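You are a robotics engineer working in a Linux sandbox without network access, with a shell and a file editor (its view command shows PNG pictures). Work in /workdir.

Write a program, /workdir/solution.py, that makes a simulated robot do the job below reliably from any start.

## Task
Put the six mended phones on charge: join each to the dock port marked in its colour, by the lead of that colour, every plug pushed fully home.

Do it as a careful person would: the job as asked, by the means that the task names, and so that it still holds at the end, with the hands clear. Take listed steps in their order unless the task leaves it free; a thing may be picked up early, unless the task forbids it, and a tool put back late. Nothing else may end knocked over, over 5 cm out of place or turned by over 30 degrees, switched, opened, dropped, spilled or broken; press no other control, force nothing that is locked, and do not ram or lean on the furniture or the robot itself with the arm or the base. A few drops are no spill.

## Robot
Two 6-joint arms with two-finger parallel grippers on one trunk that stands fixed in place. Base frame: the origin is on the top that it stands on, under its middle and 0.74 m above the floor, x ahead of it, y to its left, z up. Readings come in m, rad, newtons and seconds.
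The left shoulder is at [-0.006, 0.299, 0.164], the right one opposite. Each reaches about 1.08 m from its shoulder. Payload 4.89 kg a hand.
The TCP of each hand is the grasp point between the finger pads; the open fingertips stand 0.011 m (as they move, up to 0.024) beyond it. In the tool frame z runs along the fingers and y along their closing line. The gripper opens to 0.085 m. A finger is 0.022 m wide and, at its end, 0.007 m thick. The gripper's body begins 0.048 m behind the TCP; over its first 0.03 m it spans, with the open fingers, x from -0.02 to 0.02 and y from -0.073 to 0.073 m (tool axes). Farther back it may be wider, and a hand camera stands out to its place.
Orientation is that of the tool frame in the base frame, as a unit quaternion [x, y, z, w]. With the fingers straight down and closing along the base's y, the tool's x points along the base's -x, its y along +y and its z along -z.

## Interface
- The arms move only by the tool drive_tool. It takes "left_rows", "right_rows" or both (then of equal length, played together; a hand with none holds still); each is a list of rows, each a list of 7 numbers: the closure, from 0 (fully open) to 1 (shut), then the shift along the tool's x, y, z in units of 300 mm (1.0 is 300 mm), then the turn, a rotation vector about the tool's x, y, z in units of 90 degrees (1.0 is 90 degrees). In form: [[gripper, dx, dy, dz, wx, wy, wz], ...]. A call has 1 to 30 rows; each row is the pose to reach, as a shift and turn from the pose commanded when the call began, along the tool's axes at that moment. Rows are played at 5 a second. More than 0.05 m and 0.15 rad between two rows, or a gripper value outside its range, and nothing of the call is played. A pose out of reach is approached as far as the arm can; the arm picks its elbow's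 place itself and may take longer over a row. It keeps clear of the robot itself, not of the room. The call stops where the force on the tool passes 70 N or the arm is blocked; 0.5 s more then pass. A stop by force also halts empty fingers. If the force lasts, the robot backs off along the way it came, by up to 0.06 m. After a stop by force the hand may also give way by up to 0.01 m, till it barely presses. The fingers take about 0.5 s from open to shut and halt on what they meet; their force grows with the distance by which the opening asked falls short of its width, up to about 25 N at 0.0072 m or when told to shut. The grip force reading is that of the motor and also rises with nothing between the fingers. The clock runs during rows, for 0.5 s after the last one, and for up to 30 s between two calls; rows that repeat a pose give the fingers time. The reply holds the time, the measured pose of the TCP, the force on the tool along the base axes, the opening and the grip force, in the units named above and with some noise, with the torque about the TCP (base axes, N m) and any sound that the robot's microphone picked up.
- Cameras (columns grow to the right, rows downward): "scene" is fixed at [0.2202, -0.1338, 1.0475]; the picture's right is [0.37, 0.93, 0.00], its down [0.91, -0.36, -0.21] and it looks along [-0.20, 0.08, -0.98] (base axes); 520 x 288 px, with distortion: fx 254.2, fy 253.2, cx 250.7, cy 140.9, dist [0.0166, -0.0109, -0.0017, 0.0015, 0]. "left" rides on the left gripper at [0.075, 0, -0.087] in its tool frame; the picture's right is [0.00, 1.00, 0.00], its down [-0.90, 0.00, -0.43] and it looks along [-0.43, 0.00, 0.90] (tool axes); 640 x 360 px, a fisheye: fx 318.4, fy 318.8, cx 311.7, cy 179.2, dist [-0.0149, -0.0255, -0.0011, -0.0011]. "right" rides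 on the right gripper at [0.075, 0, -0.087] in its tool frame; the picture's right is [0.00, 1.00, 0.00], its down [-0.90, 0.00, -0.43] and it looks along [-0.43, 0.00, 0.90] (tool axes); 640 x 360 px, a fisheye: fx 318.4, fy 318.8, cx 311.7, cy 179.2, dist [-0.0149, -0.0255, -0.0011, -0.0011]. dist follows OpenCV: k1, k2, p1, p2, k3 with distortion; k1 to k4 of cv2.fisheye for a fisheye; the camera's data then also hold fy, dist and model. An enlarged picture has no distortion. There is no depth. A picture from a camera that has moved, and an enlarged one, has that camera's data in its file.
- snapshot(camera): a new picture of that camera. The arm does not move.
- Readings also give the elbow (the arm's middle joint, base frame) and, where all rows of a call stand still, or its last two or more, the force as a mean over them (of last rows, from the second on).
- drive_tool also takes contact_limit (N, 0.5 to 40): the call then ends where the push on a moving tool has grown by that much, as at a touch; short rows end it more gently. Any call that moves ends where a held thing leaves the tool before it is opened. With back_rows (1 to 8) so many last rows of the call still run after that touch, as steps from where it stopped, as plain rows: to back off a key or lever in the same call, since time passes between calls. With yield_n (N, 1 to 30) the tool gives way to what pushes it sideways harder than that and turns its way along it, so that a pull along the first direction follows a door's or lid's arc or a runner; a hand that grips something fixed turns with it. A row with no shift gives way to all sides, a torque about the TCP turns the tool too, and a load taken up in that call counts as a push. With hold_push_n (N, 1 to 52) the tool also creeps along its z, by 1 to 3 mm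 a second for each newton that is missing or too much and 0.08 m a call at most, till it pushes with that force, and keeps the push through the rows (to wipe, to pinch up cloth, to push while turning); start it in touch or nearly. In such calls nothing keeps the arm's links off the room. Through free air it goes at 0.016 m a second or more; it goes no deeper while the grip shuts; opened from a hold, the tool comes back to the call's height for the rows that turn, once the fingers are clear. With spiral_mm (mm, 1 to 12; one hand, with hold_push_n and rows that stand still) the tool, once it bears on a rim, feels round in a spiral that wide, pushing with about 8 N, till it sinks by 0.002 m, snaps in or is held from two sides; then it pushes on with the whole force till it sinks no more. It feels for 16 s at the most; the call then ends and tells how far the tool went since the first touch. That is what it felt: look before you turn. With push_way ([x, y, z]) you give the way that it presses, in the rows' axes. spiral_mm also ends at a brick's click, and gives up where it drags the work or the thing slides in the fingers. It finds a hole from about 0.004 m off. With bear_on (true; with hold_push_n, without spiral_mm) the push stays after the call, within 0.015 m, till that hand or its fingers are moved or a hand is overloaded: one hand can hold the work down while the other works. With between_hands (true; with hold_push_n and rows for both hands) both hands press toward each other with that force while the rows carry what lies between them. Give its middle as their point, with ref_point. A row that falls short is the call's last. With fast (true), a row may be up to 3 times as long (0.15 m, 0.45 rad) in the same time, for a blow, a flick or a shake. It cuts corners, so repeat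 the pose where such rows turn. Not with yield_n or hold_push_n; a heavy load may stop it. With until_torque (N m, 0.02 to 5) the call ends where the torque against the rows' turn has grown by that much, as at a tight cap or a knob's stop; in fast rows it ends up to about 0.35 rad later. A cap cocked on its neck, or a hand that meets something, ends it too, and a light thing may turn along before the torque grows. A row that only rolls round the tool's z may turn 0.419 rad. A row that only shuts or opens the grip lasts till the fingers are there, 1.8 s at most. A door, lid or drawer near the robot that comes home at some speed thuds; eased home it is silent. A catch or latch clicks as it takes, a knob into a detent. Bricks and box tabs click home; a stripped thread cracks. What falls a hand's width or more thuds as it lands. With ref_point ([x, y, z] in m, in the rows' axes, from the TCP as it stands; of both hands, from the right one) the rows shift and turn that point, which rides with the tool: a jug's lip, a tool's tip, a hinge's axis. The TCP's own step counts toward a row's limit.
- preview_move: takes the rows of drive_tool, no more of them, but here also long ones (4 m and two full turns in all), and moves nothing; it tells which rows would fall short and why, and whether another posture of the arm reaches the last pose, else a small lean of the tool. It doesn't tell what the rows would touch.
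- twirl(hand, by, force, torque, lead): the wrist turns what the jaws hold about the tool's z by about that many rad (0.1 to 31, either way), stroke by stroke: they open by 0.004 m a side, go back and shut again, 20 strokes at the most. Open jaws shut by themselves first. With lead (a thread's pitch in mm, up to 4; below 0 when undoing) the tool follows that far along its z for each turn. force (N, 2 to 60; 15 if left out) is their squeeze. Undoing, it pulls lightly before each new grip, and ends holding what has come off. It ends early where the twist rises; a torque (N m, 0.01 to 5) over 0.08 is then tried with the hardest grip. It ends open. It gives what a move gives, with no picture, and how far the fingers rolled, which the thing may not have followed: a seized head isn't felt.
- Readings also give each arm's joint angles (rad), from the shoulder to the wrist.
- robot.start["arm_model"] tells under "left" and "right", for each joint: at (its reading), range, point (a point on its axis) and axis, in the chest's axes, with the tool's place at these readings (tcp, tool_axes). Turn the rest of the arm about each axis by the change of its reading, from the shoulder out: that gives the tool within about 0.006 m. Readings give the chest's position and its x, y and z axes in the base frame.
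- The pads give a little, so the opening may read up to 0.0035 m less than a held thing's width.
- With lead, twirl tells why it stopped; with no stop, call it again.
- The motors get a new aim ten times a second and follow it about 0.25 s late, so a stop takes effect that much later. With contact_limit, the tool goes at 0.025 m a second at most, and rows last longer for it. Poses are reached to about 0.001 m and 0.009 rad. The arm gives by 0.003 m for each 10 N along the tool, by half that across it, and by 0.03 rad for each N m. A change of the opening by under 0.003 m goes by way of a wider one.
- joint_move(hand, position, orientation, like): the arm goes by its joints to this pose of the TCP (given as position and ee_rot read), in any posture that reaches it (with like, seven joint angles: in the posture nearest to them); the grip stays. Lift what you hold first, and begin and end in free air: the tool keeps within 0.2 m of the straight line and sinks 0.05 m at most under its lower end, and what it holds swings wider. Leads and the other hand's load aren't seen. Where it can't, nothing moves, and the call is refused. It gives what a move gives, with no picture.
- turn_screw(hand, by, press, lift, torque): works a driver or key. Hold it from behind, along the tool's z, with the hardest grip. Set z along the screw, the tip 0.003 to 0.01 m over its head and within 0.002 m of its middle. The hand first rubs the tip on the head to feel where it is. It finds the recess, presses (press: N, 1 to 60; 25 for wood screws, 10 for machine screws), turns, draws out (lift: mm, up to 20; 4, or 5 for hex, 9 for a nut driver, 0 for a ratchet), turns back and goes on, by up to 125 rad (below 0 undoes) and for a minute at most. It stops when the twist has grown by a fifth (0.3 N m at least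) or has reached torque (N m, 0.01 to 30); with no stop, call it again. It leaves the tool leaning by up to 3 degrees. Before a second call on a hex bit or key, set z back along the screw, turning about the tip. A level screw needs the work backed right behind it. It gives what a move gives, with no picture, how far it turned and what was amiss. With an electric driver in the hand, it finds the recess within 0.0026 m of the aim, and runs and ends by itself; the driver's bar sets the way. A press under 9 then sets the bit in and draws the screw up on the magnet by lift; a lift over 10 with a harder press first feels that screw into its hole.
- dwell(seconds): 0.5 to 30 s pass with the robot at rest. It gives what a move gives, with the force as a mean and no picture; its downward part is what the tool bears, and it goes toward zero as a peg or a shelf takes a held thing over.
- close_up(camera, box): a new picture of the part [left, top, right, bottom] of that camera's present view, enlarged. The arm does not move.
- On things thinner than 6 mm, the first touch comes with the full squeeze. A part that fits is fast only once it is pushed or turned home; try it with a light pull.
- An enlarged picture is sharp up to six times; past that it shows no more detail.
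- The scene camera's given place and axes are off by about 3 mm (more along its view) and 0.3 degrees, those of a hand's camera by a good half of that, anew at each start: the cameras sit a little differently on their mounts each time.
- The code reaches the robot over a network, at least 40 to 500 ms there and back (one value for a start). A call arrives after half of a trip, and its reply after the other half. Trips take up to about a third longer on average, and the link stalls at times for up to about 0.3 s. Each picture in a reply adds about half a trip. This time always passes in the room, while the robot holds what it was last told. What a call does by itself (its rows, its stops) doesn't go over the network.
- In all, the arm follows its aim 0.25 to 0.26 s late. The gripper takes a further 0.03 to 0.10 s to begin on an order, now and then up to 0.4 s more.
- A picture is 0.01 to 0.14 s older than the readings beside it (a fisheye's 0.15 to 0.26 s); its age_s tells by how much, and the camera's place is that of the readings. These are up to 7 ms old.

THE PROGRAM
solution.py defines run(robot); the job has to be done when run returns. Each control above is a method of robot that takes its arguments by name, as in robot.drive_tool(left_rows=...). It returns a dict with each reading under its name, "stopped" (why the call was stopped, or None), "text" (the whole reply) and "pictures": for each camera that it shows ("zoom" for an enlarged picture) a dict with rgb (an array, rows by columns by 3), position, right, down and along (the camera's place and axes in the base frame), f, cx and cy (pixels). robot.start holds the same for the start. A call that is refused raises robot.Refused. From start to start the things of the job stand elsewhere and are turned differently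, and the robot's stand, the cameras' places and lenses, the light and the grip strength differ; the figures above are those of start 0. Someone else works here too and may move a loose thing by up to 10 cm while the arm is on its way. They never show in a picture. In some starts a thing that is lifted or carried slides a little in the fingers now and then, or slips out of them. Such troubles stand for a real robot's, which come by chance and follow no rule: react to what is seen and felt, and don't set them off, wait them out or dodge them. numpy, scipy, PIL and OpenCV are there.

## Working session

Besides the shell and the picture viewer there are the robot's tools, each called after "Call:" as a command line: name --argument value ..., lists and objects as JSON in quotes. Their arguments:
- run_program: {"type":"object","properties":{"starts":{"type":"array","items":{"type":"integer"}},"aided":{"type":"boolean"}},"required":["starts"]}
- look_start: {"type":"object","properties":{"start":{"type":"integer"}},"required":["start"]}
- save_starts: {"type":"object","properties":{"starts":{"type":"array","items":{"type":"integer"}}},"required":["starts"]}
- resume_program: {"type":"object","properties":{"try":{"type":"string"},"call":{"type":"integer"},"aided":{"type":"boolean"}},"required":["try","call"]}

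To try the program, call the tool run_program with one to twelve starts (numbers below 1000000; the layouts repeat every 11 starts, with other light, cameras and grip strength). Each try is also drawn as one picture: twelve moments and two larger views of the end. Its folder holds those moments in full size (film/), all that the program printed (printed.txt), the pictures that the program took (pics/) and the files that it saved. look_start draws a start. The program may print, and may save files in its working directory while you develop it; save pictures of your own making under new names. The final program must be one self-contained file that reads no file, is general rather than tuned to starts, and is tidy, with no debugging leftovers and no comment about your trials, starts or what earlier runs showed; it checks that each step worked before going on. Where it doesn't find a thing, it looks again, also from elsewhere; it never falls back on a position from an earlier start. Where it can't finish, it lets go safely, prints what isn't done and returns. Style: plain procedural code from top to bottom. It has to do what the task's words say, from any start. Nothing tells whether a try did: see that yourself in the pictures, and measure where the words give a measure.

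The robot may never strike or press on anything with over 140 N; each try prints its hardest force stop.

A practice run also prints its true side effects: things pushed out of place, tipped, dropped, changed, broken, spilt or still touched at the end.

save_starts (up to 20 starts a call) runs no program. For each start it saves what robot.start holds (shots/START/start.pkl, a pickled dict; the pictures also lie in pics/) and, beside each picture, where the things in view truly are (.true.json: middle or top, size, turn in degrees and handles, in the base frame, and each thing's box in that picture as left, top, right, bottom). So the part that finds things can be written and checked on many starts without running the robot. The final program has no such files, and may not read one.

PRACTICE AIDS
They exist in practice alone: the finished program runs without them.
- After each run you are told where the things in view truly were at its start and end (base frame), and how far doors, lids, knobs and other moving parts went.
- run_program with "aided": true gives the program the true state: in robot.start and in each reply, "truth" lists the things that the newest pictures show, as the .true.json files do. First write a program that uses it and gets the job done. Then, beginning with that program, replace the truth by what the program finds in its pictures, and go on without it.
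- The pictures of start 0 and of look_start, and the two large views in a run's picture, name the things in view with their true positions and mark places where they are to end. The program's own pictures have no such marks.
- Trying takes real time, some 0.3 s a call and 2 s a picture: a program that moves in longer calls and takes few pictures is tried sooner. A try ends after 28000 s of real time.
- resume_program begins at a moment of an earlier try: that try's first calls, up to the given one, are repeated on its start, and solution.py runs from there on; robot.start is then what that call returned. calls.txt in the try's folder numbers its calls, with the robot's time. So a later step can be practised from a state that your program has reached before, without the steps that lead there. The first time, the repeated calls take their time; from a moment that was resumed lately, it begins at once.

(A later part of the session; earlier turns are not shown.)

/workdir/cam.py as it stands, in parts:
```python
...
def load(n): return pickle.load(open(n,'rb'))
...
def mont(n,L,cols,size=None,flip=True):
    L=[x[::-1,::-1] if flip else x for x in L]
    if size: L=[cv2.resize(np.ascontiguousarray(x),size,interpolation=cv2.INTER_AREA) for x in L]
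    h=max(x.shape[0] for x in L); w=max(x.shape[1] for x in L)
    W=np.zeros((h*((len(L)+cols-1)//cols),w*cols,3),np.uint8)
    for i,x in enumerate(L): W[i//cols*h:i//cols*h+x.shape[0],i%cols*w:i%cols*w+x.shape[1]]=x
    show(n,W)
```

```bash
cd /workdir; ls runs; cat runs/014*/printed.txt | cut -c1-260
```

```text
002_start1
003_start0
004_start0
005_start0
006_start0
007_start0
008_start0
009_start0
010_start0
011_start0
012_start0
013_start0
014_start1
014_start2
014_start5
    r [ 0.285  -0.6146  0.42  ] [-41.   0.   0.] err [-1.3 -0.5 -0.5] F [-1.2, -0.4, -0.2] w 0.0854 t 3.8 real 3.2  
    r [-0.1081 -0.9121  0.42  ] [-109.    0.    0.] err [0.7 0.6 1. ] F [-0.1, -1.2, -0.7] w 0.0854 t 7.7 real 3.4  
[-2.159, 0.038, 0.0, 1.34, 1.381, 1.574, -0.257] [0.0544, -0.4365, 0.5891]
    l [0.2 0.  0.3] [ 0. 15.  0.] err [ 0.3  0.1 -0.1] F [0.2, -0.3, 0.1] w 0.0852 t 10.4 real 2.9  
shot o0 2.5
shot o1 2.5
shot o2 2.4
shot o3 2.4
    l [0.18 0.   0.22] [ 0. -8.  0.] err [0.3 0.4 1. ] F [-0.3, -0.4, 0.1] w 0.0852 t 13.5 real 1.7  
shot d0 2.8
    preview every row is in reach
    l [ 0.1567 -0.075   0.189 ] [  0. -15.   0.] err [0.3 0.3 0.1] F [-0.5, -0.2, 0.6] w 0.0502 t 15.6 real 1.4  
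shot c0 1.7
    preview every row is in reach
    l [ 0.1983 -0.0875  0.105 ] [30.  0.  0.] err [-0.8 -1.3 -0.9] F [-1.0, 0.5, 0.2] w 0.0502 t 18.5 real 2.1  
shot c1 2.3
    preview every row is in reach
    l [ 0.1964 -0.0412  0.0987] [  0. -15. -25.] err [-0.7 -0.  -0.5] F [0.6, -0.6, 0.6] w 0.0502 t 22.2 real 2.8  
shot c2 2.0
    preview every row is in reach
    l [ 0.1964 -0.1088  0.0987] [  0. -15.  25.] err [-0.6 -1.5  0.1] F [0.7, 1.2, -0.2] w 0.0502 t 25.5 real 2.2  
shot c3 2.7
    preview every row is in reach
    l [ 0.1983 -0.0625  0.105 ] [-30.   0.   0.] err [-0.   0.   0.3] F [0.2, 1.0, -0.5] w 0.0502 t 29.2 real 2.8  
shot c4 2.0
    l [ 0.19  -0.118  0.12 ] [0. 0. 0.] err [ 0.3  0.3 -0.5] F [0.1, -0.1, 0.7] w 0.0502 t 31.6 real 2.0  
shot p0 2.7
    l [ 0.1948 -0.118   0.1247] [  0. -20.   0.] err [ 0.5 -0.6  0. ] F [-0.5, -0.3, -1.0] w 0.0502 t 33.7 real 1.4  
shot p1 1.8
    l [ 0.142  -0.2427  0.12  ] [-2.  0.  0.] err [ 0.5 -0.4 -0.6] F [-0.4, -0.6, -0.1] w 0.0304 t 35.9 real 1.7  
shot wl0 2.1
    preview every row is in reach
    l [ 0.089  -0.2409  0.065 ] [-2.  0.  0.] err [ 0.8 -0.4  0.4] F [0.1, -0.6, -0.5] w 0.0304 t 37.8 real 1.2  
shot wl1 2.5
    l [ 0.089  -0.2409  0.115 ] [-2.  0.  0.] err [-0.4  0.8  0.6] F [0.1, 0.6, -1.0] w 0.0304 t 39.5 real 1.4  
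    l [ 0.143  -0.1967  0.119 ] [-2.  0.  0.] err [-0.2 -0.2 -0.9] F [-0.1, 0.1, 0.4] w 0.0304 t 41.0 real 1.3  
shot ws0 2.1
    preview every row is in reach
    l [ 0.09   -0.1949  0.065 ] [-2.  0.  0.] err [0.2 0.6 1.3] F [-0.4, 0.1, -0.8] w 0.0304 t 42.9 real 1.4  
shot ws1 2.5
    l [ 0.09   -0.1949  0.115 ] [-2.  0.  0.] err [-0.2  0.1  2.2] F [-0.1, 0.4, -0.6] w 0.0304 t 44.6 real 1.3  
    l [ 0.243  -0.1697  0.12  ] [-2.  0.  0.] err [ 2.1  0.3 -1.6] F [0.6, 0.0, -0.2] w 0.0304 t 46.5 real 1.6  
shot gl0 2.1
    preview every row is in reach
    l [ 0.19   -0.1679  0.065 ] [-2.  0.  0.] err [-1.5  1.1  1. ] F [-2.8, -0.6, 0.9] w 0.0304 t 48.4 real 1.9  
shot gl1 2.8
    l [ 0.19   -0.1679  0.115 ] [-2.  0.  0.] err [-0.8  0.7  1.7] F [0.2, -0.3, 0.0] w 0.0304 t 50.1 real 2.2  
    l [0.1461 0.0295 0.119 ] [-28.   0.   0.] err [-0.1  0.1 -1. ] F [-0.3, -0.7, -0.2] w 0.0304 t 52.4 real 2.1  
shot rs0 1.9
    preview every row is in reach
    l [0.0994 0.0544 0.065 ] [-28.   0.   0.] err [-1.1  1.  -0.4] F [-0.2, -0.5, 0.1] w 0.0304 t 54.3 real 1.4  
shot rs1 2.6
    l [0.0994 0.0544 0.115 ] [-28.   0.   0.] err [ 0.9 -0.4  0.6] F [0.2, 0.4, -0.1] w 0.0304 t 56.0 real 1.4  
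    l [0.339  0.5275 0.42  ] [21.  0.  0.] err [0.9 0.3 0. ] F [0.0, 0.9, 0.6] w 0.0304 t 60.5 real 3.9  
    l [-0.1081  0.9121  0.42  ] [109.   0.   0.] err [-0.2 -0.1  1.5] F [0.1, 0.4, -1.1] w 0.0304 t 65.0 real 4.6  
    r [ 0.2278 -0.6657  0.42  ] [-56.   0.   0.] err [ 1.3 -1.2 -0.2] F [0.9, 0.8, 0.1] w 0.0854 t 68.6 real 3.2  
    r [ 0.2895 -0.2267  0.42  ] [0. 0. 0.] err [-2.2  2.1 -1.9] F [-0.4, -0.1, 0.4] w 0.0854 t 72.1 real 3.7  
    r [0.2 0.2 0.2] [0. 0. 0.] err [-0.2 -1.9  1.1] F [0.0, 0.0, 0.4] w 0.0854 t 75.8 real 3.4  
0.2 0.25 -40
    preview every row is in reach
0.2 0.25 40
    preview every row is in reach
0.1 0.25 -40
    preview every row is in reach
0.1 0.25 40
    preview every row is in reach
0.04 0.25 -40
    preview every row is in reach
0.04 0.25 40
    preview every row is in reach
0.2 0.29 -40
    preview every row is in reach
0.2 0.29 40
    preview every row is in reach
0.1 0.29 -40
    preview right hand would fall short: row 8, 9, 10, 11 (row 8: the arm would meet the other arm; short by 0.009 m and 0.017 rad; no clear posture reaches the last pose from here; it does with the tool turned by [0.262, 0.017, 0.0] rad about the base axes)
0.1 0.29 40
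    preview right hand would fall short: row 7, 8, 9, 10, 11 (row 7: the arm would meet the other arm; short by 0.013 m and 0.052 rad; no clear posture reaches the last pose from here)
0.04 0.29 -40
    preview right hand would fall short: row 7, 8, 9, 10, 11 (row 7: the arm would meet the other arm; short by 0.011 m and 0.035 rad; no clear posture reaches the last pose from here)
0.04 0.29 40
    preview right hand would fall short: row 9, 10, 11 (row 9: the arm would meet the robot's body; short by 0.029 m and 0.0 rad; no clear posture reaches the last pose from here)
0.2 0.33 -40
    preview right hand would fall short: row 7, 8, 9, 10, 11 (row 7: the arm would meet the other arm; short by 0.003 m and 0.017 rad; no clear posture reaches the last pose from here; it does with the tool turned by [-0.017, 0.262, 0.0] rad about the base axe
0.2 0.33 40
    preview every row is in reach
0.1 0.33 -40
    preview right hand would fall short: row 7, 8, 9, 10, 11 (row 7: the arm would meet the other arm; short by 0.026 m and 0.087 rad; no clear posture reaches the last pose from here)
0.1 0.33 40
    preview right hand would fall short: row 6, 7, 8, 9, 10, 11 (row 6: the arm would meet the other arm; short by 0.024 m and 0.087 rad; no clear posture reaches the last pose from here)
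0.04 0.33 -40
    preview right hand would fall short: row 6, 7, 8, 9, 10, 11 (row 6: the arm would meet the other arm; short by 0.026 m and 0.087 rad; no clear posture reaches the last pose from here)
0.04 0.33 40
    preview right hand would fall short: row 5, 6, 7, 8, 9, 10, 11 (row 5: the arm would meet the other arm; short by 0.009 m and 0.035 rad; no clear posture reaches the last pose from here)
    r [ 0.2569 -0.646   0.42  ] [-49.   0.   0.] err [-0.5  0.3 -2.7] F [-0.1, 0.1, 0.6] w 0.0855 t 3.8 real 3.3  
    r [-0.1081 -0.9121  0.42  ] [-109.    0.    0.] err [1.  2.4 2.1] F [-1.4, 0.3, 0.3] w 0.0855 t 7.5 real 3.2  
[-2.161, 0.037, 0.0, 1.34, 1.375, 1.573, -0.258] [0.0596, -0.439, 0.5891]
    l [0.2 0.  0.3] [ 0. 15.  0.] err [-1.1  1.   1.3] F [0.0, -0.2, -0.5] w 0.0856 t 9.8 real 2.7  
shot o0 2.9
shot o1 2.4
shot o2 2.5
shot o3 2.4
    l [0.18 0.   0.22] [ 0. -8.  0.] err [ 0.1 -0.2 -0.5] F [0.5, -0.7, -0.3] w 0.0856 t 12.6 real 1.7  
shot d0 2.8
    preview every row is in reach
    l [ 0.1567 -0.075   0.189 ] [  0. -15.   0.] err [0.2 0.3 0.1] F [0.8, -0.2, 0.2] w 0.0501 t 14.7 real 1.4  
shot c0 1.8
    preview every row is in reach
    l [ 0.1983 -0.0875  0.105 ] [30.  0.  0.] err [ 2.1 -0.8  0. ] F [0.6, 0.5, 0.5] w 0.0501 t 17.6 real 2.1  
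shot c1 2.4
    preview every row is in reach
    l [ 0.1964 -0.0412  0.0987] [  0. -15. -25.] err [-1.3 -1.  -0.5] F [-0.3, 0.4, 0.1] w 0.0501 t 21.3 real 2.8  
shot c2 2.0
    preview every row is in reach
    l [ 0.1964 -0.1088  0.0987] [  0. -15.  25.] err [-0.3 -0.2  0.6] F [-0.3, 1.0, -0.2] w 0.0501 t 24.3 real 2.3  
shot c3 2.6
    preview every row is in reach
    l [ 0.1983 -0.0625  0.105 ] [-30.   0.   0.] err [-0.4 -2.3 -0.8] F [0.2, 0.4, 0.1] w 0.0501 t 28.0 real 2.8  
shot c4 2.0
    l [ 0.19  -0.118  0.12 ] [0. 0. 0.] err [ 1.2  0.2 -1.3] F [-0.1, 0.0, -0.5] w 0.0501 t 30.3 real 1.9  
shot p0 2.6
    l [ 0.1948 -0.118   0.1247] [  0. -20.   0.] err [ 0.7  0.2 -0.4] F [-0.1, 1.0, -0.3] w 0.0501 t 32.2 real 1.4  
shot p1 1.8
    l [ 0.1376 -0.2515  0.12  ] [18.  0.  0.] err [-1.3  1.2 -0.9] F [0.6, -0.5, -0.3] w 0.0302 t 34.8 real 2.0  
shot wl0 2.0
    preview every row is in reach
    l [ 0.0871 -0.2679  0.065 ] [18.  0.  0.] err [-0.9  1.  -1.3] F [0.2, 0.2, -1.0] w 0.0302 t 36.8 real 1.4  
shot wl1 2.6
    l [ 0.0871 -0.2679  0.115 ] [18.  0.  0.] err [ 1.1 -1.4  0.6] F [-0.4, 0.7, -0.2] w 0.0302 t 38.5 real 1.4  
    l [ 0.1226 -0.2075  0.119 ] [18.  0.  0.] err [-1.6 -0.9  2.8] F [0.4, -0.1, 0.2] w 0.0302 t 40.0 real 1.4  
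shot ws0 2.1
    preview every row is in reach
    l [ 0.0721 -0.2239  0.065 ] [18.  0.  0.] err [ 0.2 -0.6  1.9] F [-0.3, 0.3, -0.2] w 0.0302 t 41.9 real 1.4  
shot ws1 2.5
    l [ 0.0721 -0.2239  0.115 ] [18.  0.  0.] err [ 1.5  0.4 -0.4] F [-0.5, 0.1, 0.1] w 0.0302 t 43.6 real 1.4  
    l [ 0.2227 -0.1567  0.12  ] [24.  0.  0.] err [ 1.3 -0.3 -0.1] F [-0.3, -0.4, 0.0] w 0.0302 t 45.6 real 1.8  
shot gl0 2.2
    preview every row is in reach
    l [ 0.1743 -0.1782  0.065 ] [24.  0.  0.] err [-1.6  1.  -1.2] F [-1.3, 0.1, 2.1] w 0.0302 t 47.5 real 2.0  
shot gl1 2.7
    l [ 0.1743 -0.1782  0.115 ] [24.  0.  0.] err [ 0.4 -0.9 -1. ] F [-0.6, 0.1, -0.6] w 0.0302 t 49.2 real 2.8  
    l [0.148  0.0881 0.119 ] [-1.  0.  0.] err [-1.8  0.6 -0.3] F [-0.5, 0.0, 0.0] w 0.0302 t 51.7 real 2.3  
shot rs0 2.0
    preview every row is in reach
    l [0.095  0.0891 0.065 ] [-1.  0.  0.] err [1.6 0.3 1.1] F [0.3, 0.5, 0.8] w 0.0302 t 53.5 real 1.4  
shot rs1 2.5
    l [0.095  0.0891 0.115 ] [-1.  0.  0.] err [ 1.2 -1.9  0.6] F [0.6, -0.3, -0.5] w 0.0302 t 55.2 real 1.5  
    l [0.3362 0.533  0.42  ] [22.  0.  0.] err [-0.5 -2.4  2.2] F [-1.4, 0.2, 0.6] w 0.0302 t 59.7 real 4.0  
    l [-0.1081  0.9121  0.42  ] [109.   0.   0.] err [-1.8  3.  -0.8] F [0.4, 0.7, -0.2] w 0.0302 t 64.1 real 4.4  
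    r [ 0.2278 -0.6657  0.42  ] [-56.   0.   0.] err [-4.3 -4.2  0.6] F [0.4, 0.0, 0.2] w 0.0855 t 67.6 real 3.0  
    r [ 0.2895 -0.2267  0.42  ] [0. 0. 0.] err [3.6 0.  2.1] F [-0.6, 0.2, -1.1] w 0.0855 t 71.0 real 3.6  
    r [0.2 0.2 0.2] [0. 0. 0.] err [ 0.  -0.7 -1.3] F [-0.5, 0.2, 0.1] w 0.0855 t 74.9 real 3.4  
0.2 0.25 -40
    preview every row is in reach
0.2 0.25 40
    preview every row is in reach
0.1 0.25 -40
    preview every row is in reach
0.1 0.25 40
    preview every row is in reach
0.04 0.25 -40
    preview every row is in reach
0.04 0.25 40
    preview every row is in reach
0.2 0.29 -40
    preview every row is in reach
0.2 0.29 40
    preview every row is in reach
0.1 0.29 -40
    preview right hand would fall short: row 8, 9, 10, 11 (row 8: the arm would meet the other arm; short by 0.012 m and 0.017 rad; no clear posture reaches the last pose from here; it does with the tool turned by [0.262, 0.017, 0.0] rad about the base axes)
0.1 0.29 40
    preview right hand would fall short: row 7, 8, 9, 10, 11 (row 7: the arm would meet the other arm; short by 0.014 m and 0.07 rad; no clear posture reaches the last pose from here)
0.04 0.29 -40
    preview right hand would fall short: row 7, 8, 9, 10, 11 (row 7: the arm would meet the other arm; short by 0.012 m and 0.035 rad; no clear posture reaches the last pose from here)
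0.04 0.29 40
    preview right hand would fall short: row 9, 10, 11 (row 9: the arm would meet the robot's body; short by 0.031 m and 0.0 rad; no clear posture reaches the last pose from here)
0.2 0.33 -40
    preview right hand would fall short: row 7, 8, 9, 10, 11 (row 7: the arm would meet the other arm; short by 0.005 m and 0.017 rad; no clear posture reaches the last pose from here; it does with the tool turned by [-0.017, 0.262, 0.0] rad about the base axe
0.2 0.33 40
    preview every row is in reach
0.1 0.33 -40
    preview right hand would fall short: row 7, 8, 9, 10, 11 (row 7: the arm would meet the other arm; short by 0.026 m and 0.087 rad; no clear posture reaches the last pose from here)
0.1 0.33 40
    preview right hand would fall short: row 6, 7, 8, 9, 10, 11 (row 6: the arm would meet the other arm; short by 0.024 m and 0.087 rad; no clear posture reaches the last pose from here)
0.04 0.33 -40
    preview right hand would fall short: row 6, 7, 8, 9, 10, 11 (row 6: the arm would meet the other arm; short by 0.026 m and 0.087 rad; no clear posture reaches the last pose from here)
0.04 0.33 40
    preview right hand would fall short: row 5, 6, 7, 8, 9, 10, 11 (row 5: the arm would meet the other arm; short by 0.008 m and 0.035 rad; no clear posture reaches the last pose from here)
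    r [ 0.2858 -0.6138  0.42  ] [-41.   0.   0.] err [-0.7 -0.1 -0.4] F [-0.2, 0.2, 0.0] w 0.0850 t 4.2 real 3.6  
    r [-0.1081 -0.9121  0.42  ] [-109.    0.    0.] err [ 1.  -0.4  1.1] F [0.8, -0.9, 1.1] w 0.0850 t 8.0 real 3.4  
[-2.157, 0.042, 0.0, 1.339, 1.381, 1.573, -0.257] [0.0544, -0.4411, 0.5865]
    l [0.2 0.  0.3] [ 0. 15.  0.] err [-0.7  0.6  0.4] F [0.0, 0.8, 1.0] w 0.0851 t 10.0 real 2.4  
shot o0 2.5
shot o1 2.5
shot o2 2.5
shot o3 2.4
    l [0.18 0.   0.22] [ 0. -8.  0.] err [ 0.7  0.1 -0.4] F [-1.5, -0.4, -0.7] w 0.0851 t 12.7 real 1.6  
shot d0 1.9
    preview every row is in reach
    l [ 0.1567 -0.075   0.189 ] [  0. -15.   0.] err [-0.9  0.4  0.5] F [-0.7, 0.6, 0.1] w 0.0505 t 14.7 real 1.7  
shot c0 1.7
    preview every row is in reach
    l [ 0.1983 -0.0875  0.105 ] [30.  0.  0.] err [-0.3 -0.9  0. ] F [-0.3, 0.4, 0.2] w 0.0505 t 17.4 real 2.1  
shot c1 1.8
    preview every row is in reach
    l [ 0.1964 -0.0412  0.0987] [  0. -15. -25.] err [ 0.6 -0.4  0.1] F [0.8, 0.0, -0.2] w 0.0505 t 21.0 real 2.7  
shot c2 2.2
    preview every row is in reach
    l [ 0.1964 -0.1088  0.0987] [  0. -15.  25.] err [-0.1  0.   0.1] F [-0.4, 0.5, -0.4] w 0.0505 t 24.1 real 2.4  
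shot c3 1.8
    preview every row is in reach
    l [ 0.1983 -0.0625  0.105 ] [-30.   0.   0.] err [-0.1 -0.1 -0.1] F [0.3, -0.8, 0.4] w 0.0505 t 27.7 real 3.0  
shot c4 2.4
    l [ 0.19  -0.118  0.12 ] [0. 0. 0.] err [ 0.5 -0.5 -0.3] F [0.4, -0.6, 0.1] w 0.0505 t 29.9 real 1.9  
shot p0 1.7
    l [ 0.1948 -0.118   0.1247] [  0. -20.   0.] err [ 0.2 -0.4  0. ] F [0.2, 0.2, 0.2] w 0.0505 t 31.9 real 1.7  
shot p1 1.8
    l [ 0.1559 -0.2172  0.12  ] [31.  0.  0.] err [-0.3  0.   0.2] F [-0.8, -0.4, -0.3] w 0.0301 t 34.7 real 2.1  
shot wl0 2.2
    preview every row is in reach
    l [ 0.1104 -0.2445  0.065 ] [31.  0.  0.] err [-0.7 -0.2 -0.3] F [0.6, 0.5, 0.1] w 0.0301 t 36.5 real 1.2  
shot wl1 1.8
    l [ 0.1104 -0.2445  0.115 ] [31.  0.  0.] err [-0.4  0.1  0.7] F [-1.0, -0.6, 0.5] w 0.0301 t 38.1 real 1.2  
    l [ 0.1329 -0.1772  0.119 ] [31.  0.  0.] err [-0.2  1.1 -0.8] F [-0.1, -0.4, -0.5] w 0.0301 t 39.5 real 1.3  
shot ws0 1.8
    preview every row is in reach
    l [ 0.0874 -0.2045  0.065 ] [31.  0.  0.] err [-0.2 -0.2  0. ] F [-0.8, 0.4, 0.8] w 0.0301 t 41.3 real 1.7  
shot ws1 1.9
    l [ 0.0874 -0.2045  0.115 ] [31.  0.  0.] err [-0.5  0.   0.6] F [0.3, -1.1, -0.3] w 0.0301 t 42.9 real 1.4  
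    l [ 0.117  -0.1443  0.12  ] [2. 0. 0.] err [ 0.5 -0.3 -0.2] F [-0.2, -0.3, -0.3] w 0.0301 t 45.0 real 2.0  
shot gl0 2.2
    preview every row is in reach
    l [ 0.064  -0.1461  0.065 ] [2. 0. 0.] err [-0.  -0.2  0.4] F [0.0, -0.7, -0.8] w 0.0301 t 46.7 real 1.4  
shot gl1 2.1
    l [ 0.064  -0.1461  0.115 ] [2. 0. 0.] err [-0.1  0.2  0.1] F [0.7, 0.1, 0.1] w 0.0301 t 48.4 real 1.5  
    l [0.2163 0.0811 0.119 ] [25.  0.  0.] err [-0.   0.1 -0.6] F [0.3, 0.0, -0.3] w 0.0301 t 50.8 real 2.3  
shot rs0 2.1
    preview every row is in reach
    l [0.1683 0.0587 0.065 ] [25.  0.  0.] err [-0.8  0.9  1.2] F [-0.1, -0.5, -0.7] w 0.0301 t 52.5 real 1.4  
shot rs1 1.9
    l [0.1683 0.0587 0.115 ] [25.  0.  0.] err [-0.8  0.1  0.4] F [-0.5, -0.3, -0.6] w 0.0301 t 54.2 real 1.3  
    l [0.3236 0.5578 0.42  ] [28.  0.  0.] err [-0.7  0.3  0. ] F [-1.1, -0.6, -1.1] w 0.0301 t 58.6 real 4.0  
    l [-0.1081  0.9121  0.42  ] [109.   0.   0.] err [0.9 0.6 0.1] F [0.6, 0.5, -0.7] w 0.0301 t 63.0 real 4.4  
    r [ 0.2278 -0.6657  0.42  ] [-56.   0.   0.] err [0.  1.4 0.3] F [0.3, -0.8, 0.0] w 0.0850 t 66.6 real 3.3  
    r [ 0.2895 -0.2267  0.42  ] [0. 0. 0.] err [-0.6  0.2 -1.2] F [-0.1, 0.1, -0.2] w 0.0850 t 70.1 real 3.4  
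    r [0.2 0.2 0.2] [0. 0. 0.] err [-0.4 -1.1  1. ] F [1.0, 0.2, 0.4] w 0.0850 t 73.7 real 3.1  
0.2 0.25 -40
    preview every row is in reach
0.2 0.25 40
    preview every row is in reach
0.1 0.25 -40
    preview every row is in reach
0.1 0.25 40
    preview every row is in reach
0.04 0.25 -40
    preview every row is in reach
0.04 0.25 40
    preview every row is in reach
0.2 0.29 -40
    preview every row is in reach
0.2 0.29 40
    preview every row is in reach
0.1 0.29 -40
    preview right hand would fall short: row 8, 9, 10, 11 (row 8: the arm would meet the other arm; short by 0.009 m and 0.017 rad; no clear posture reaches the last pose from here; it does with the tool turned by [0.262, 0.017, 0.0] rad about the base axes)
0.1 0.29 40
    preview right hand would fall short: row 7, 8, 9, 10, 11 (row 7: the arm would meet the other arm; short by 0.014 m and 0.07 rad; no clear posture reaches the last pose from here)
0.04 0.29 -40
    preview right hand would fall short: row 7, 8, 9, 10, 11 (row 7: the arm would meet the other arm; short by 0.012 m and 0.035 rad; no clear posture reaches the last pose from here)
0.04 0.29 40
    preview right hand would fall short: row 9, 10, 11 (row 9: the arm would meet the robot's body; short by 0.029 m and 0.0 rad; no clear posture reaches the last pose from here)
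0.2 0.33 -40
    preview right hand would fall short: row 7, 8, 9, 10, 11 (row 7: the arm would meet the other arm; short by 0.003 m and 0.017 rad; no clear posture reaches the last pose from here; it does with the tool turned by [-0.017, 0.262, 0.0] rad about the base axe
0.2 0.33 40
    preview every row is in reach
0.1 0.33 -40
    preview right hand would fall short: row 7, 8, 9, 10, 11 (row 7: the arm would meet the other arm; short by 0.025 m and 0.087 rad; no clear posture reaches the last pose from here)
0.1 0.33 40
    preview right hand would fall short: row 6, 7, 8, 9, 10, 11 (row 6: the arm would meet the other arm; short by 0.025 m and 0.087 rad; no clear posture reaches the last pose from here)
0.04 0.33 -40
    preview right hand would fall short: row 6, 7, 8, 9, 10, 11 (row 6: the arm would meet the other arm; short by 0.027 m and 0.087 rad; no clear posture reaches the last pose from here)
0.04 0.33 40
    preview right hand would fall short: row 5, 6, 7, 8, 9, 10, 11 (row 5: the arm would meet the other arm; short by 0.009 m and 0.035 rad; no clear posture reaches the last pose from here)
```

```bash
cd /workdir; python -c "
from cam import *
L=[load('runs/014_start%d/%s.pkl'%(s,n))['rgb'] for s in (1,2,5) for n in ('o0','d0')]
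mont('a',L,2)
L=[load('runs/014_start%d/%s.pkl'%(s,n))['rgb'] for s in (1,2,5) for n in ('wl0','wl1','ws0','ws1','gl0','gl1')]
mont('b',L,6,(320,320))
"
```

```text
(no output)
```

View /workdir/v/a.png

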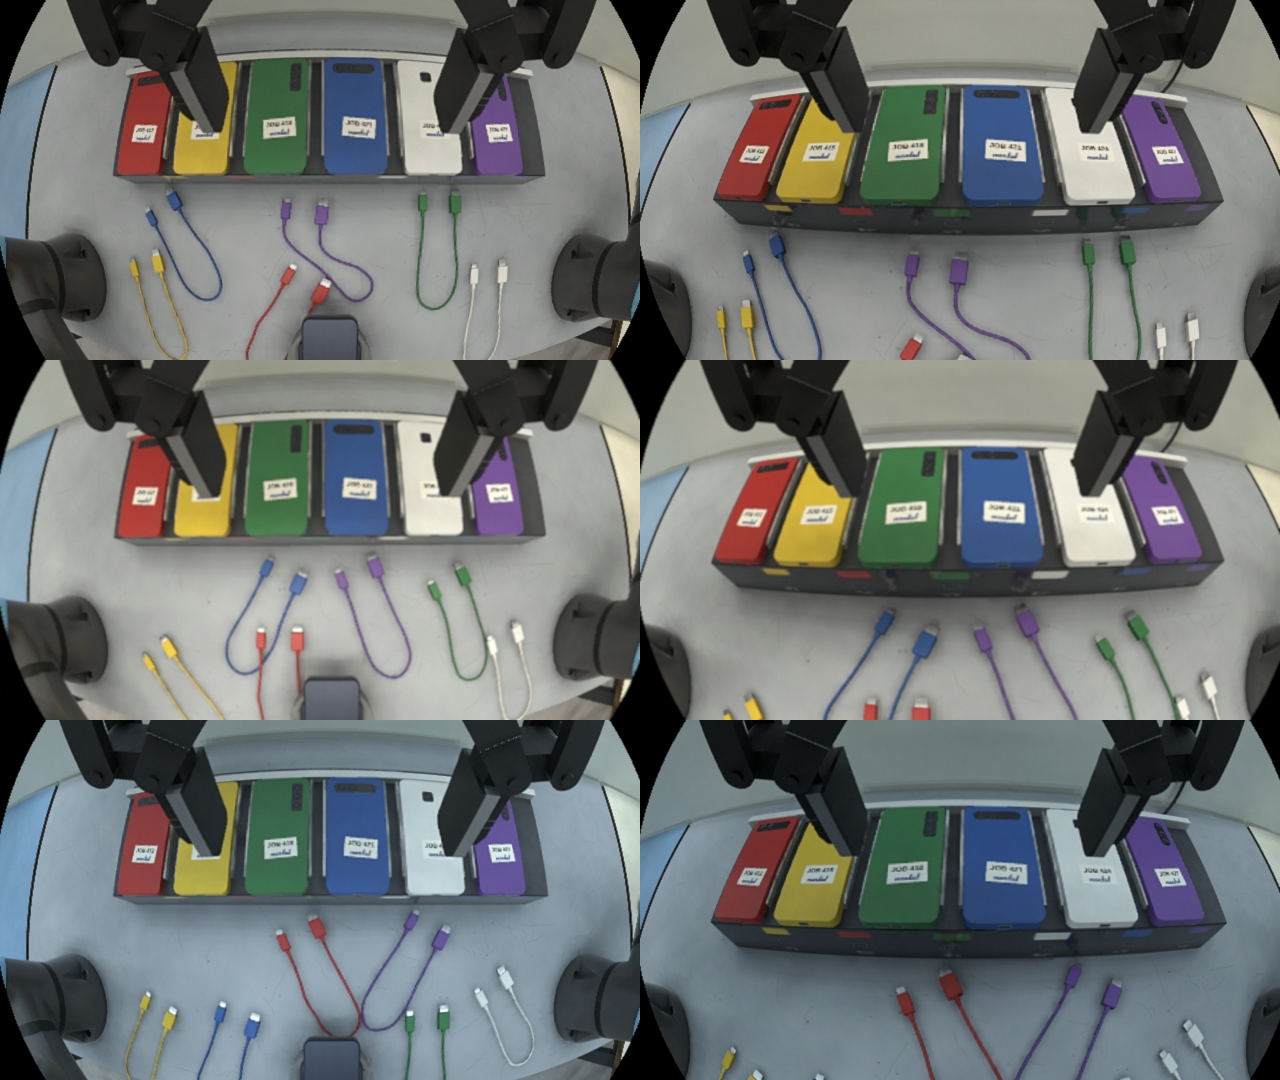

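View /workdir/v/b.png

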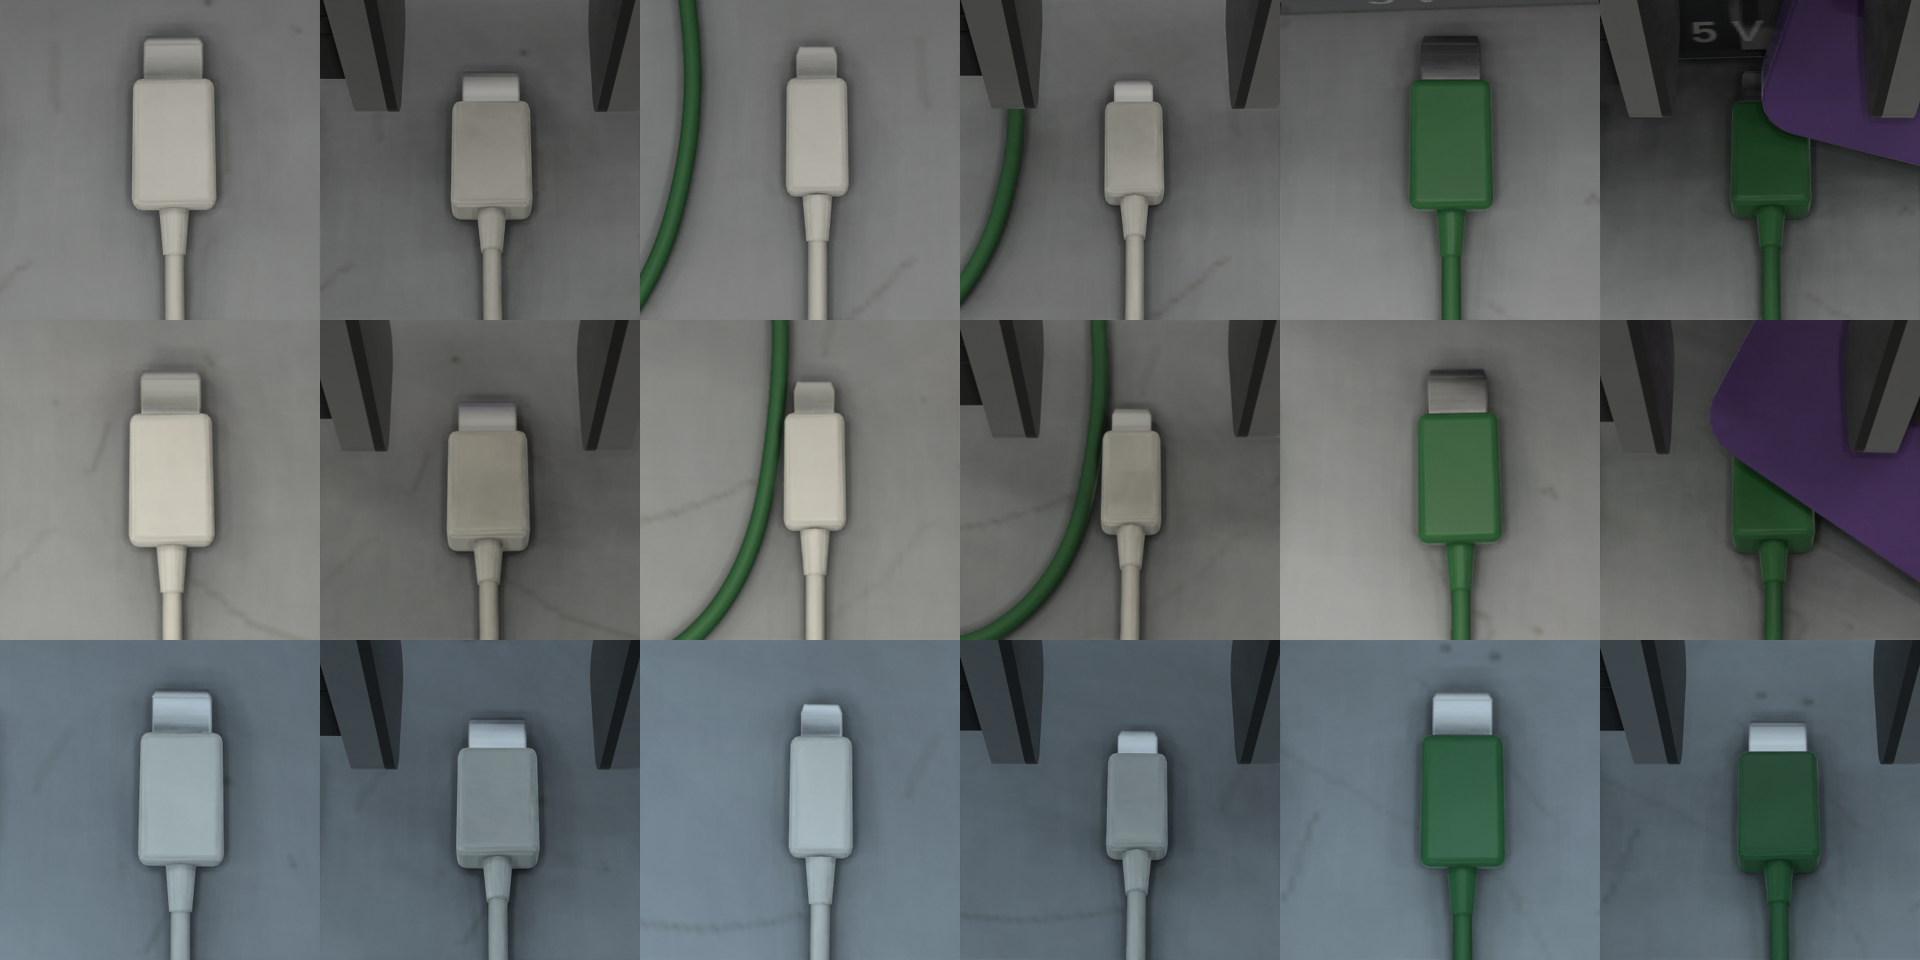

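```bash
cd /workdir; cat > src/camera.py <<'E'


def mounted(view, mount):
    """The view with its camera put right by a shift and a turn in the tool frame."""
    spin = view["tool"] @ Rotation.from_rotvec(mount[3:]).as_matrix() @ view["tool"].T
    axes = np.array([view["right"], view["down"], view["along"]]) @ spin.T
    return dict(view, eye=np.array(view["position"]) + view["tool"] @ mount[:3], axes=axes)


def project(view, points):
    local = (np.asarray(points, float) - view["eye"]) @ view["axes"].T
    flat, depth = local[..., :2], local[..., 2:]
    if view.get("model") == "fisheye":
        radius = np.linalg.norm(flat, axis=-1, keepdims=True) + 1e-12
        angle = np.minimum(np.arctan2(radius, depth), 1.3)
        flat = flat / radius * angle * np.polyval([*view["dist"][::-1], 1], angle ** 2)
    else:
        flat = flat / np.maximum(depth, 1e-3)
    return flat * [view["f"], view.get("fy", view["f"])] + [view["cx"], view["cy"]]


def sample(image, pixels):
    pixels = pixels.astype(np.float32)
    return cv2.remap(image, pixels[..., 0], pixels[..., 1], cv2.INTER_LINEAR)


def grid(corner, row_step, column_step, shape):
    rows, columns = np.indices(shape)
    return corner + rows[..., None] * row_step + columns[..., None] * column_step


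def ramp(value, low, high):
    return np.clip((value - low) / (high - low), 0, 1)


def rim_corners(view, guess, across, kind, span):
    """Find a port's bright rim near the guess: how well it matches, and its corners in the picture."""
    step = 0.0001
    size = np.array(PLUGS[kind]["rim"]) / step
    shape = (2 * span / step + size[::-1]).astype(int)
    corner = guess - (UP * shape[0] + across * shape[1]) * step / 2
    grey = sample(view["rgb"], project(view, grid(corner, UP * step, across * step, shape))).min(axis=2)
    grey = ndimage.gaussian_filter(grey.astype(np.float32), 0.7)
    best = (-1.0,)
    for scale in np.arange(0.9, 1.11, 0.025):
        half, band = size * scale / 2, RIM_BAND / step * scale / 2
        off = [np.abs(np.arange(-int(h + band + 5), int(h + band + 5) + 1)) for h in half]
        outer, inner = (np.outer(ramp(half[1] + s * band - off[1], -0.5, 0.5), ramp(half[0] + s * band - off[0], -0.5, 0.5))
                        for s in (1, -1))
        _, match, _, spot = cv2.minMaxLoc(cv2.matchTemplate(grey, (outer - inner).astype(np.float32), cv2.TM_CCOEFF_NORMED))
        if match > best[0]:
            best = (match, np.array(spot) + [len(off[0]) // 2, len(off[1]) // 2], half, band)
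    match, middle, half, band = best
    edges = np.zeros((2, 2))
    shifts = np.arange(-3.5, 3.51, 0.1)
    for axis in (0, 1):
        run = middle[1 - axis] + np.linspace(-1, 1, 31) * (half[1 - axis] - band - 4)
        for end, sign in enumerate((-1, 1)):
            found = []
            for flank in (-1, 1):
                line = middle[axis] + sign * half[axis] + flank * band + shifts
                spots = np.broadcast_arrays(line[:, None], run[None])
                profile = ndimage.map_coordinates(grey, spots if axis else spots[::-1], order=3).mean(axis=1)
                found.append(line[np.argmax(-flank * np.gradient(profile))])
            edges[axis, end] = np.mean(found)
    corners = [corner + (across * column + UP * row) * step for column in edges[0] for row in edges[1]]
    return match, project(view, corners)


def rim_model(middle, across, kind):
    width, height = PLUGS[kind]["rim"]
    return np.array([middle + across * a * width / 2 + UP * b * height / 2 for a in (-1, 1) for b in (-1, 1)])
E
cat > src/const.py <<'E'
UP = np.array([0.0, 0.0, 1.0])
RIM_BAND = 0.00065
PLUGS = {"large": {"rim": (0.01397, 0.00633)}, "small": {"rim": (0.0102, 0.0045)}}
E
cat > t3.py <<'E'
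exec(open('src/motion.py').read()+open('src/const.py').read()+open('src/camera.py').read())
import sys
def ld(s,n):
    c=pickle.load(open('%s/%s.pkl'%(s,n),'rb')); c['tool']=c['R']; return mounted(c,np.zeros(6))
Y=np.array([0,1.,0])
M={}
for s in sys.argv[1:]:
    V=[ld(s,'c%d'%i) for i in range(5)]
    O=[rim_corners(v,np.array([0.22,-0.075,0.03]),Y,'large',0.012) for v in V]
    def res(x):
        Q=np.array([x[6:9]+Y*a*x[9]/2+UP*b*x[10]/2 for a in (-1,1) for b in (-1,1)])
        return np.r_[np.concatenate([(project(mounted(v,x[:6]),Q)-o[1]).ravel()/0.5 for v,o in zip(V,O)]),x[:3]/0.003,x[3:6]/0.004]
    o=least_squares(res,np.r_[np.zeros(6),0.22,-0.075,0.03,0.014,0.0063],x_scale=0.001)
    print(s,[round(a[0],2) for a in O],np.round(o.x*1000,2),'rms px',round(np.sqrt(np.mean(o.fun[:-6]**2))*0.5,2))
    m=o.x[:6]; M[s]=m
    P=[mounted(ld(s,'p%d'%i),m) for i in range(2)]
    O=[rim_corners(v,np.array([0.22,-0.118,0.07]),Y,'small',0.008) for v in P]
    def res(x):
        Q=np.array([x[:3]+Y*a*x[3]/2+UP*b*x[4]/2 for a in (-1,1) for b in (-1,1)])
        return np.concatenate([(project(v,Q)-o[1]).ravel() for v,o in zip(P,O)])
    o=least_squares(res,[0.22,-0.118,0.07,0.01,0.0045],x_scale=0.001)
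    print('   phone',[round(a[0],2) for a in O],np.round(o.x*1000,2),round(np.sqrt(np.mean(o.fun**2)),2))
pickle.dump(M,open('mounts.pkl','wb'))
E
python t3.py runs/014_start1 runs/014_start2 runs/014_start5
```

```text
runs/014_start1 [0.92, 0.94, 0.94, 0.94, 0.94] [ -0.86   1.71   0.69  -0.76   6.59   2.2  220.26 -72.09  29.78  13.78   6.27] rms px 0.97
   phone [0.43, 0.44] [ 218.74 -116.28   70.07   10.88    4.89] 1.42
runs/014_start2 [0.87, 0.86, 0.93, 0.88, 0.9] [ -0.26   0.62   0.5   -1.5   -2.5    1.91 219.74 -71.49  29.09  13.93   6.3 ] rms px 0.22
   phone [0.44, 0.44] [ 219.79 -115.53   67.55   11.2     5.04] 1.03
runs/014_start5 [0.93, 0.94, 0.9, 0.96, 0.94] [ -3.09   0.73   3.69  -4.68   2.27  -5.99 219.37 -72.17  29.59  13.76   6.23] rms px 0.24
   phone [0.43, 0.43] [ 217.77 -116.24   69.97   10.87    4.89] 0.5
```

```bash
cd /workdir; python -c "
from cam import *
L=[load('runs/014_start%d/%s.pkl'%(s,n))['rgb'] for s in (1,2,5) for n in ('c0','c1','c2','p0','p1')]
mont('b',L,5,(384,384))
"; cat >> t3.py <<'E'
E
sed -i 's/^    m=o.x\[:6\]; M\[s\]=m/    m=o.x[:6]; M[s]=m; print(np.round(o.fun[:40].reshape(5,4,2).mean(1).ravel()*0.5,1),[v["age_s"] for v in V])/' t3.py; python t3.py runs/014_start1 runs/014_start2 runs/014_start5
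```

```text
runs/014_start1 [0.92, 0.94, 0.94, 0.94, 0.94] [ -0.86   1.71   0.69  -0.76   6.59   2.2  220.26 -72.09  29.78  13.78   6.27] rms px 0.97
[ 0.   0.1 -0.2 -0.9  0.2  1.9  0.2 -1.9 -0.2  0.8] [0.173, 0.179, 0.19, 0.171, 0.187]
   phone [0.43, 0.44] [ 218.74 -116.28   70.07   10.88    4.89] 1.42
runs/014_start2 [0.87, 0.86, 0.93, 0.88, 0.9] [ -0.26   0.62   0.5   -1.5   -2.5    1.91 219.74 -71.49  29.09  13.93   6.3 ] rms px 0.22
[ 0.1  0.  -0.1 -0.1  0.1  0.1  0.1 -0.2 -0.1  0.1] [0.205, 0.181, 0.198, 0.201, 0.194]
   phone [0.44, 0.44] [ 219.79 -115.53   67.55   11.2     5.04] 1.03
runs/014_start5 [0.93, 0.94, 0.9, 0.96, 0.94] [ -3.09   0.73   3.69  -4.68   2.27  -5.99 219.37 -72.17  29.59  13.76   6.23] rms px 0.24
[ 0.  -0.   0.2  0.  -0.2 -0.  -0.2  0.1  0.2 -0.1] [0.184, 0.192, 0.168, 0.193, 0.169]
   phone [0.43, 0.43] [ 217.77 -116.24   69.97   10.87    4.89] 0.5
```

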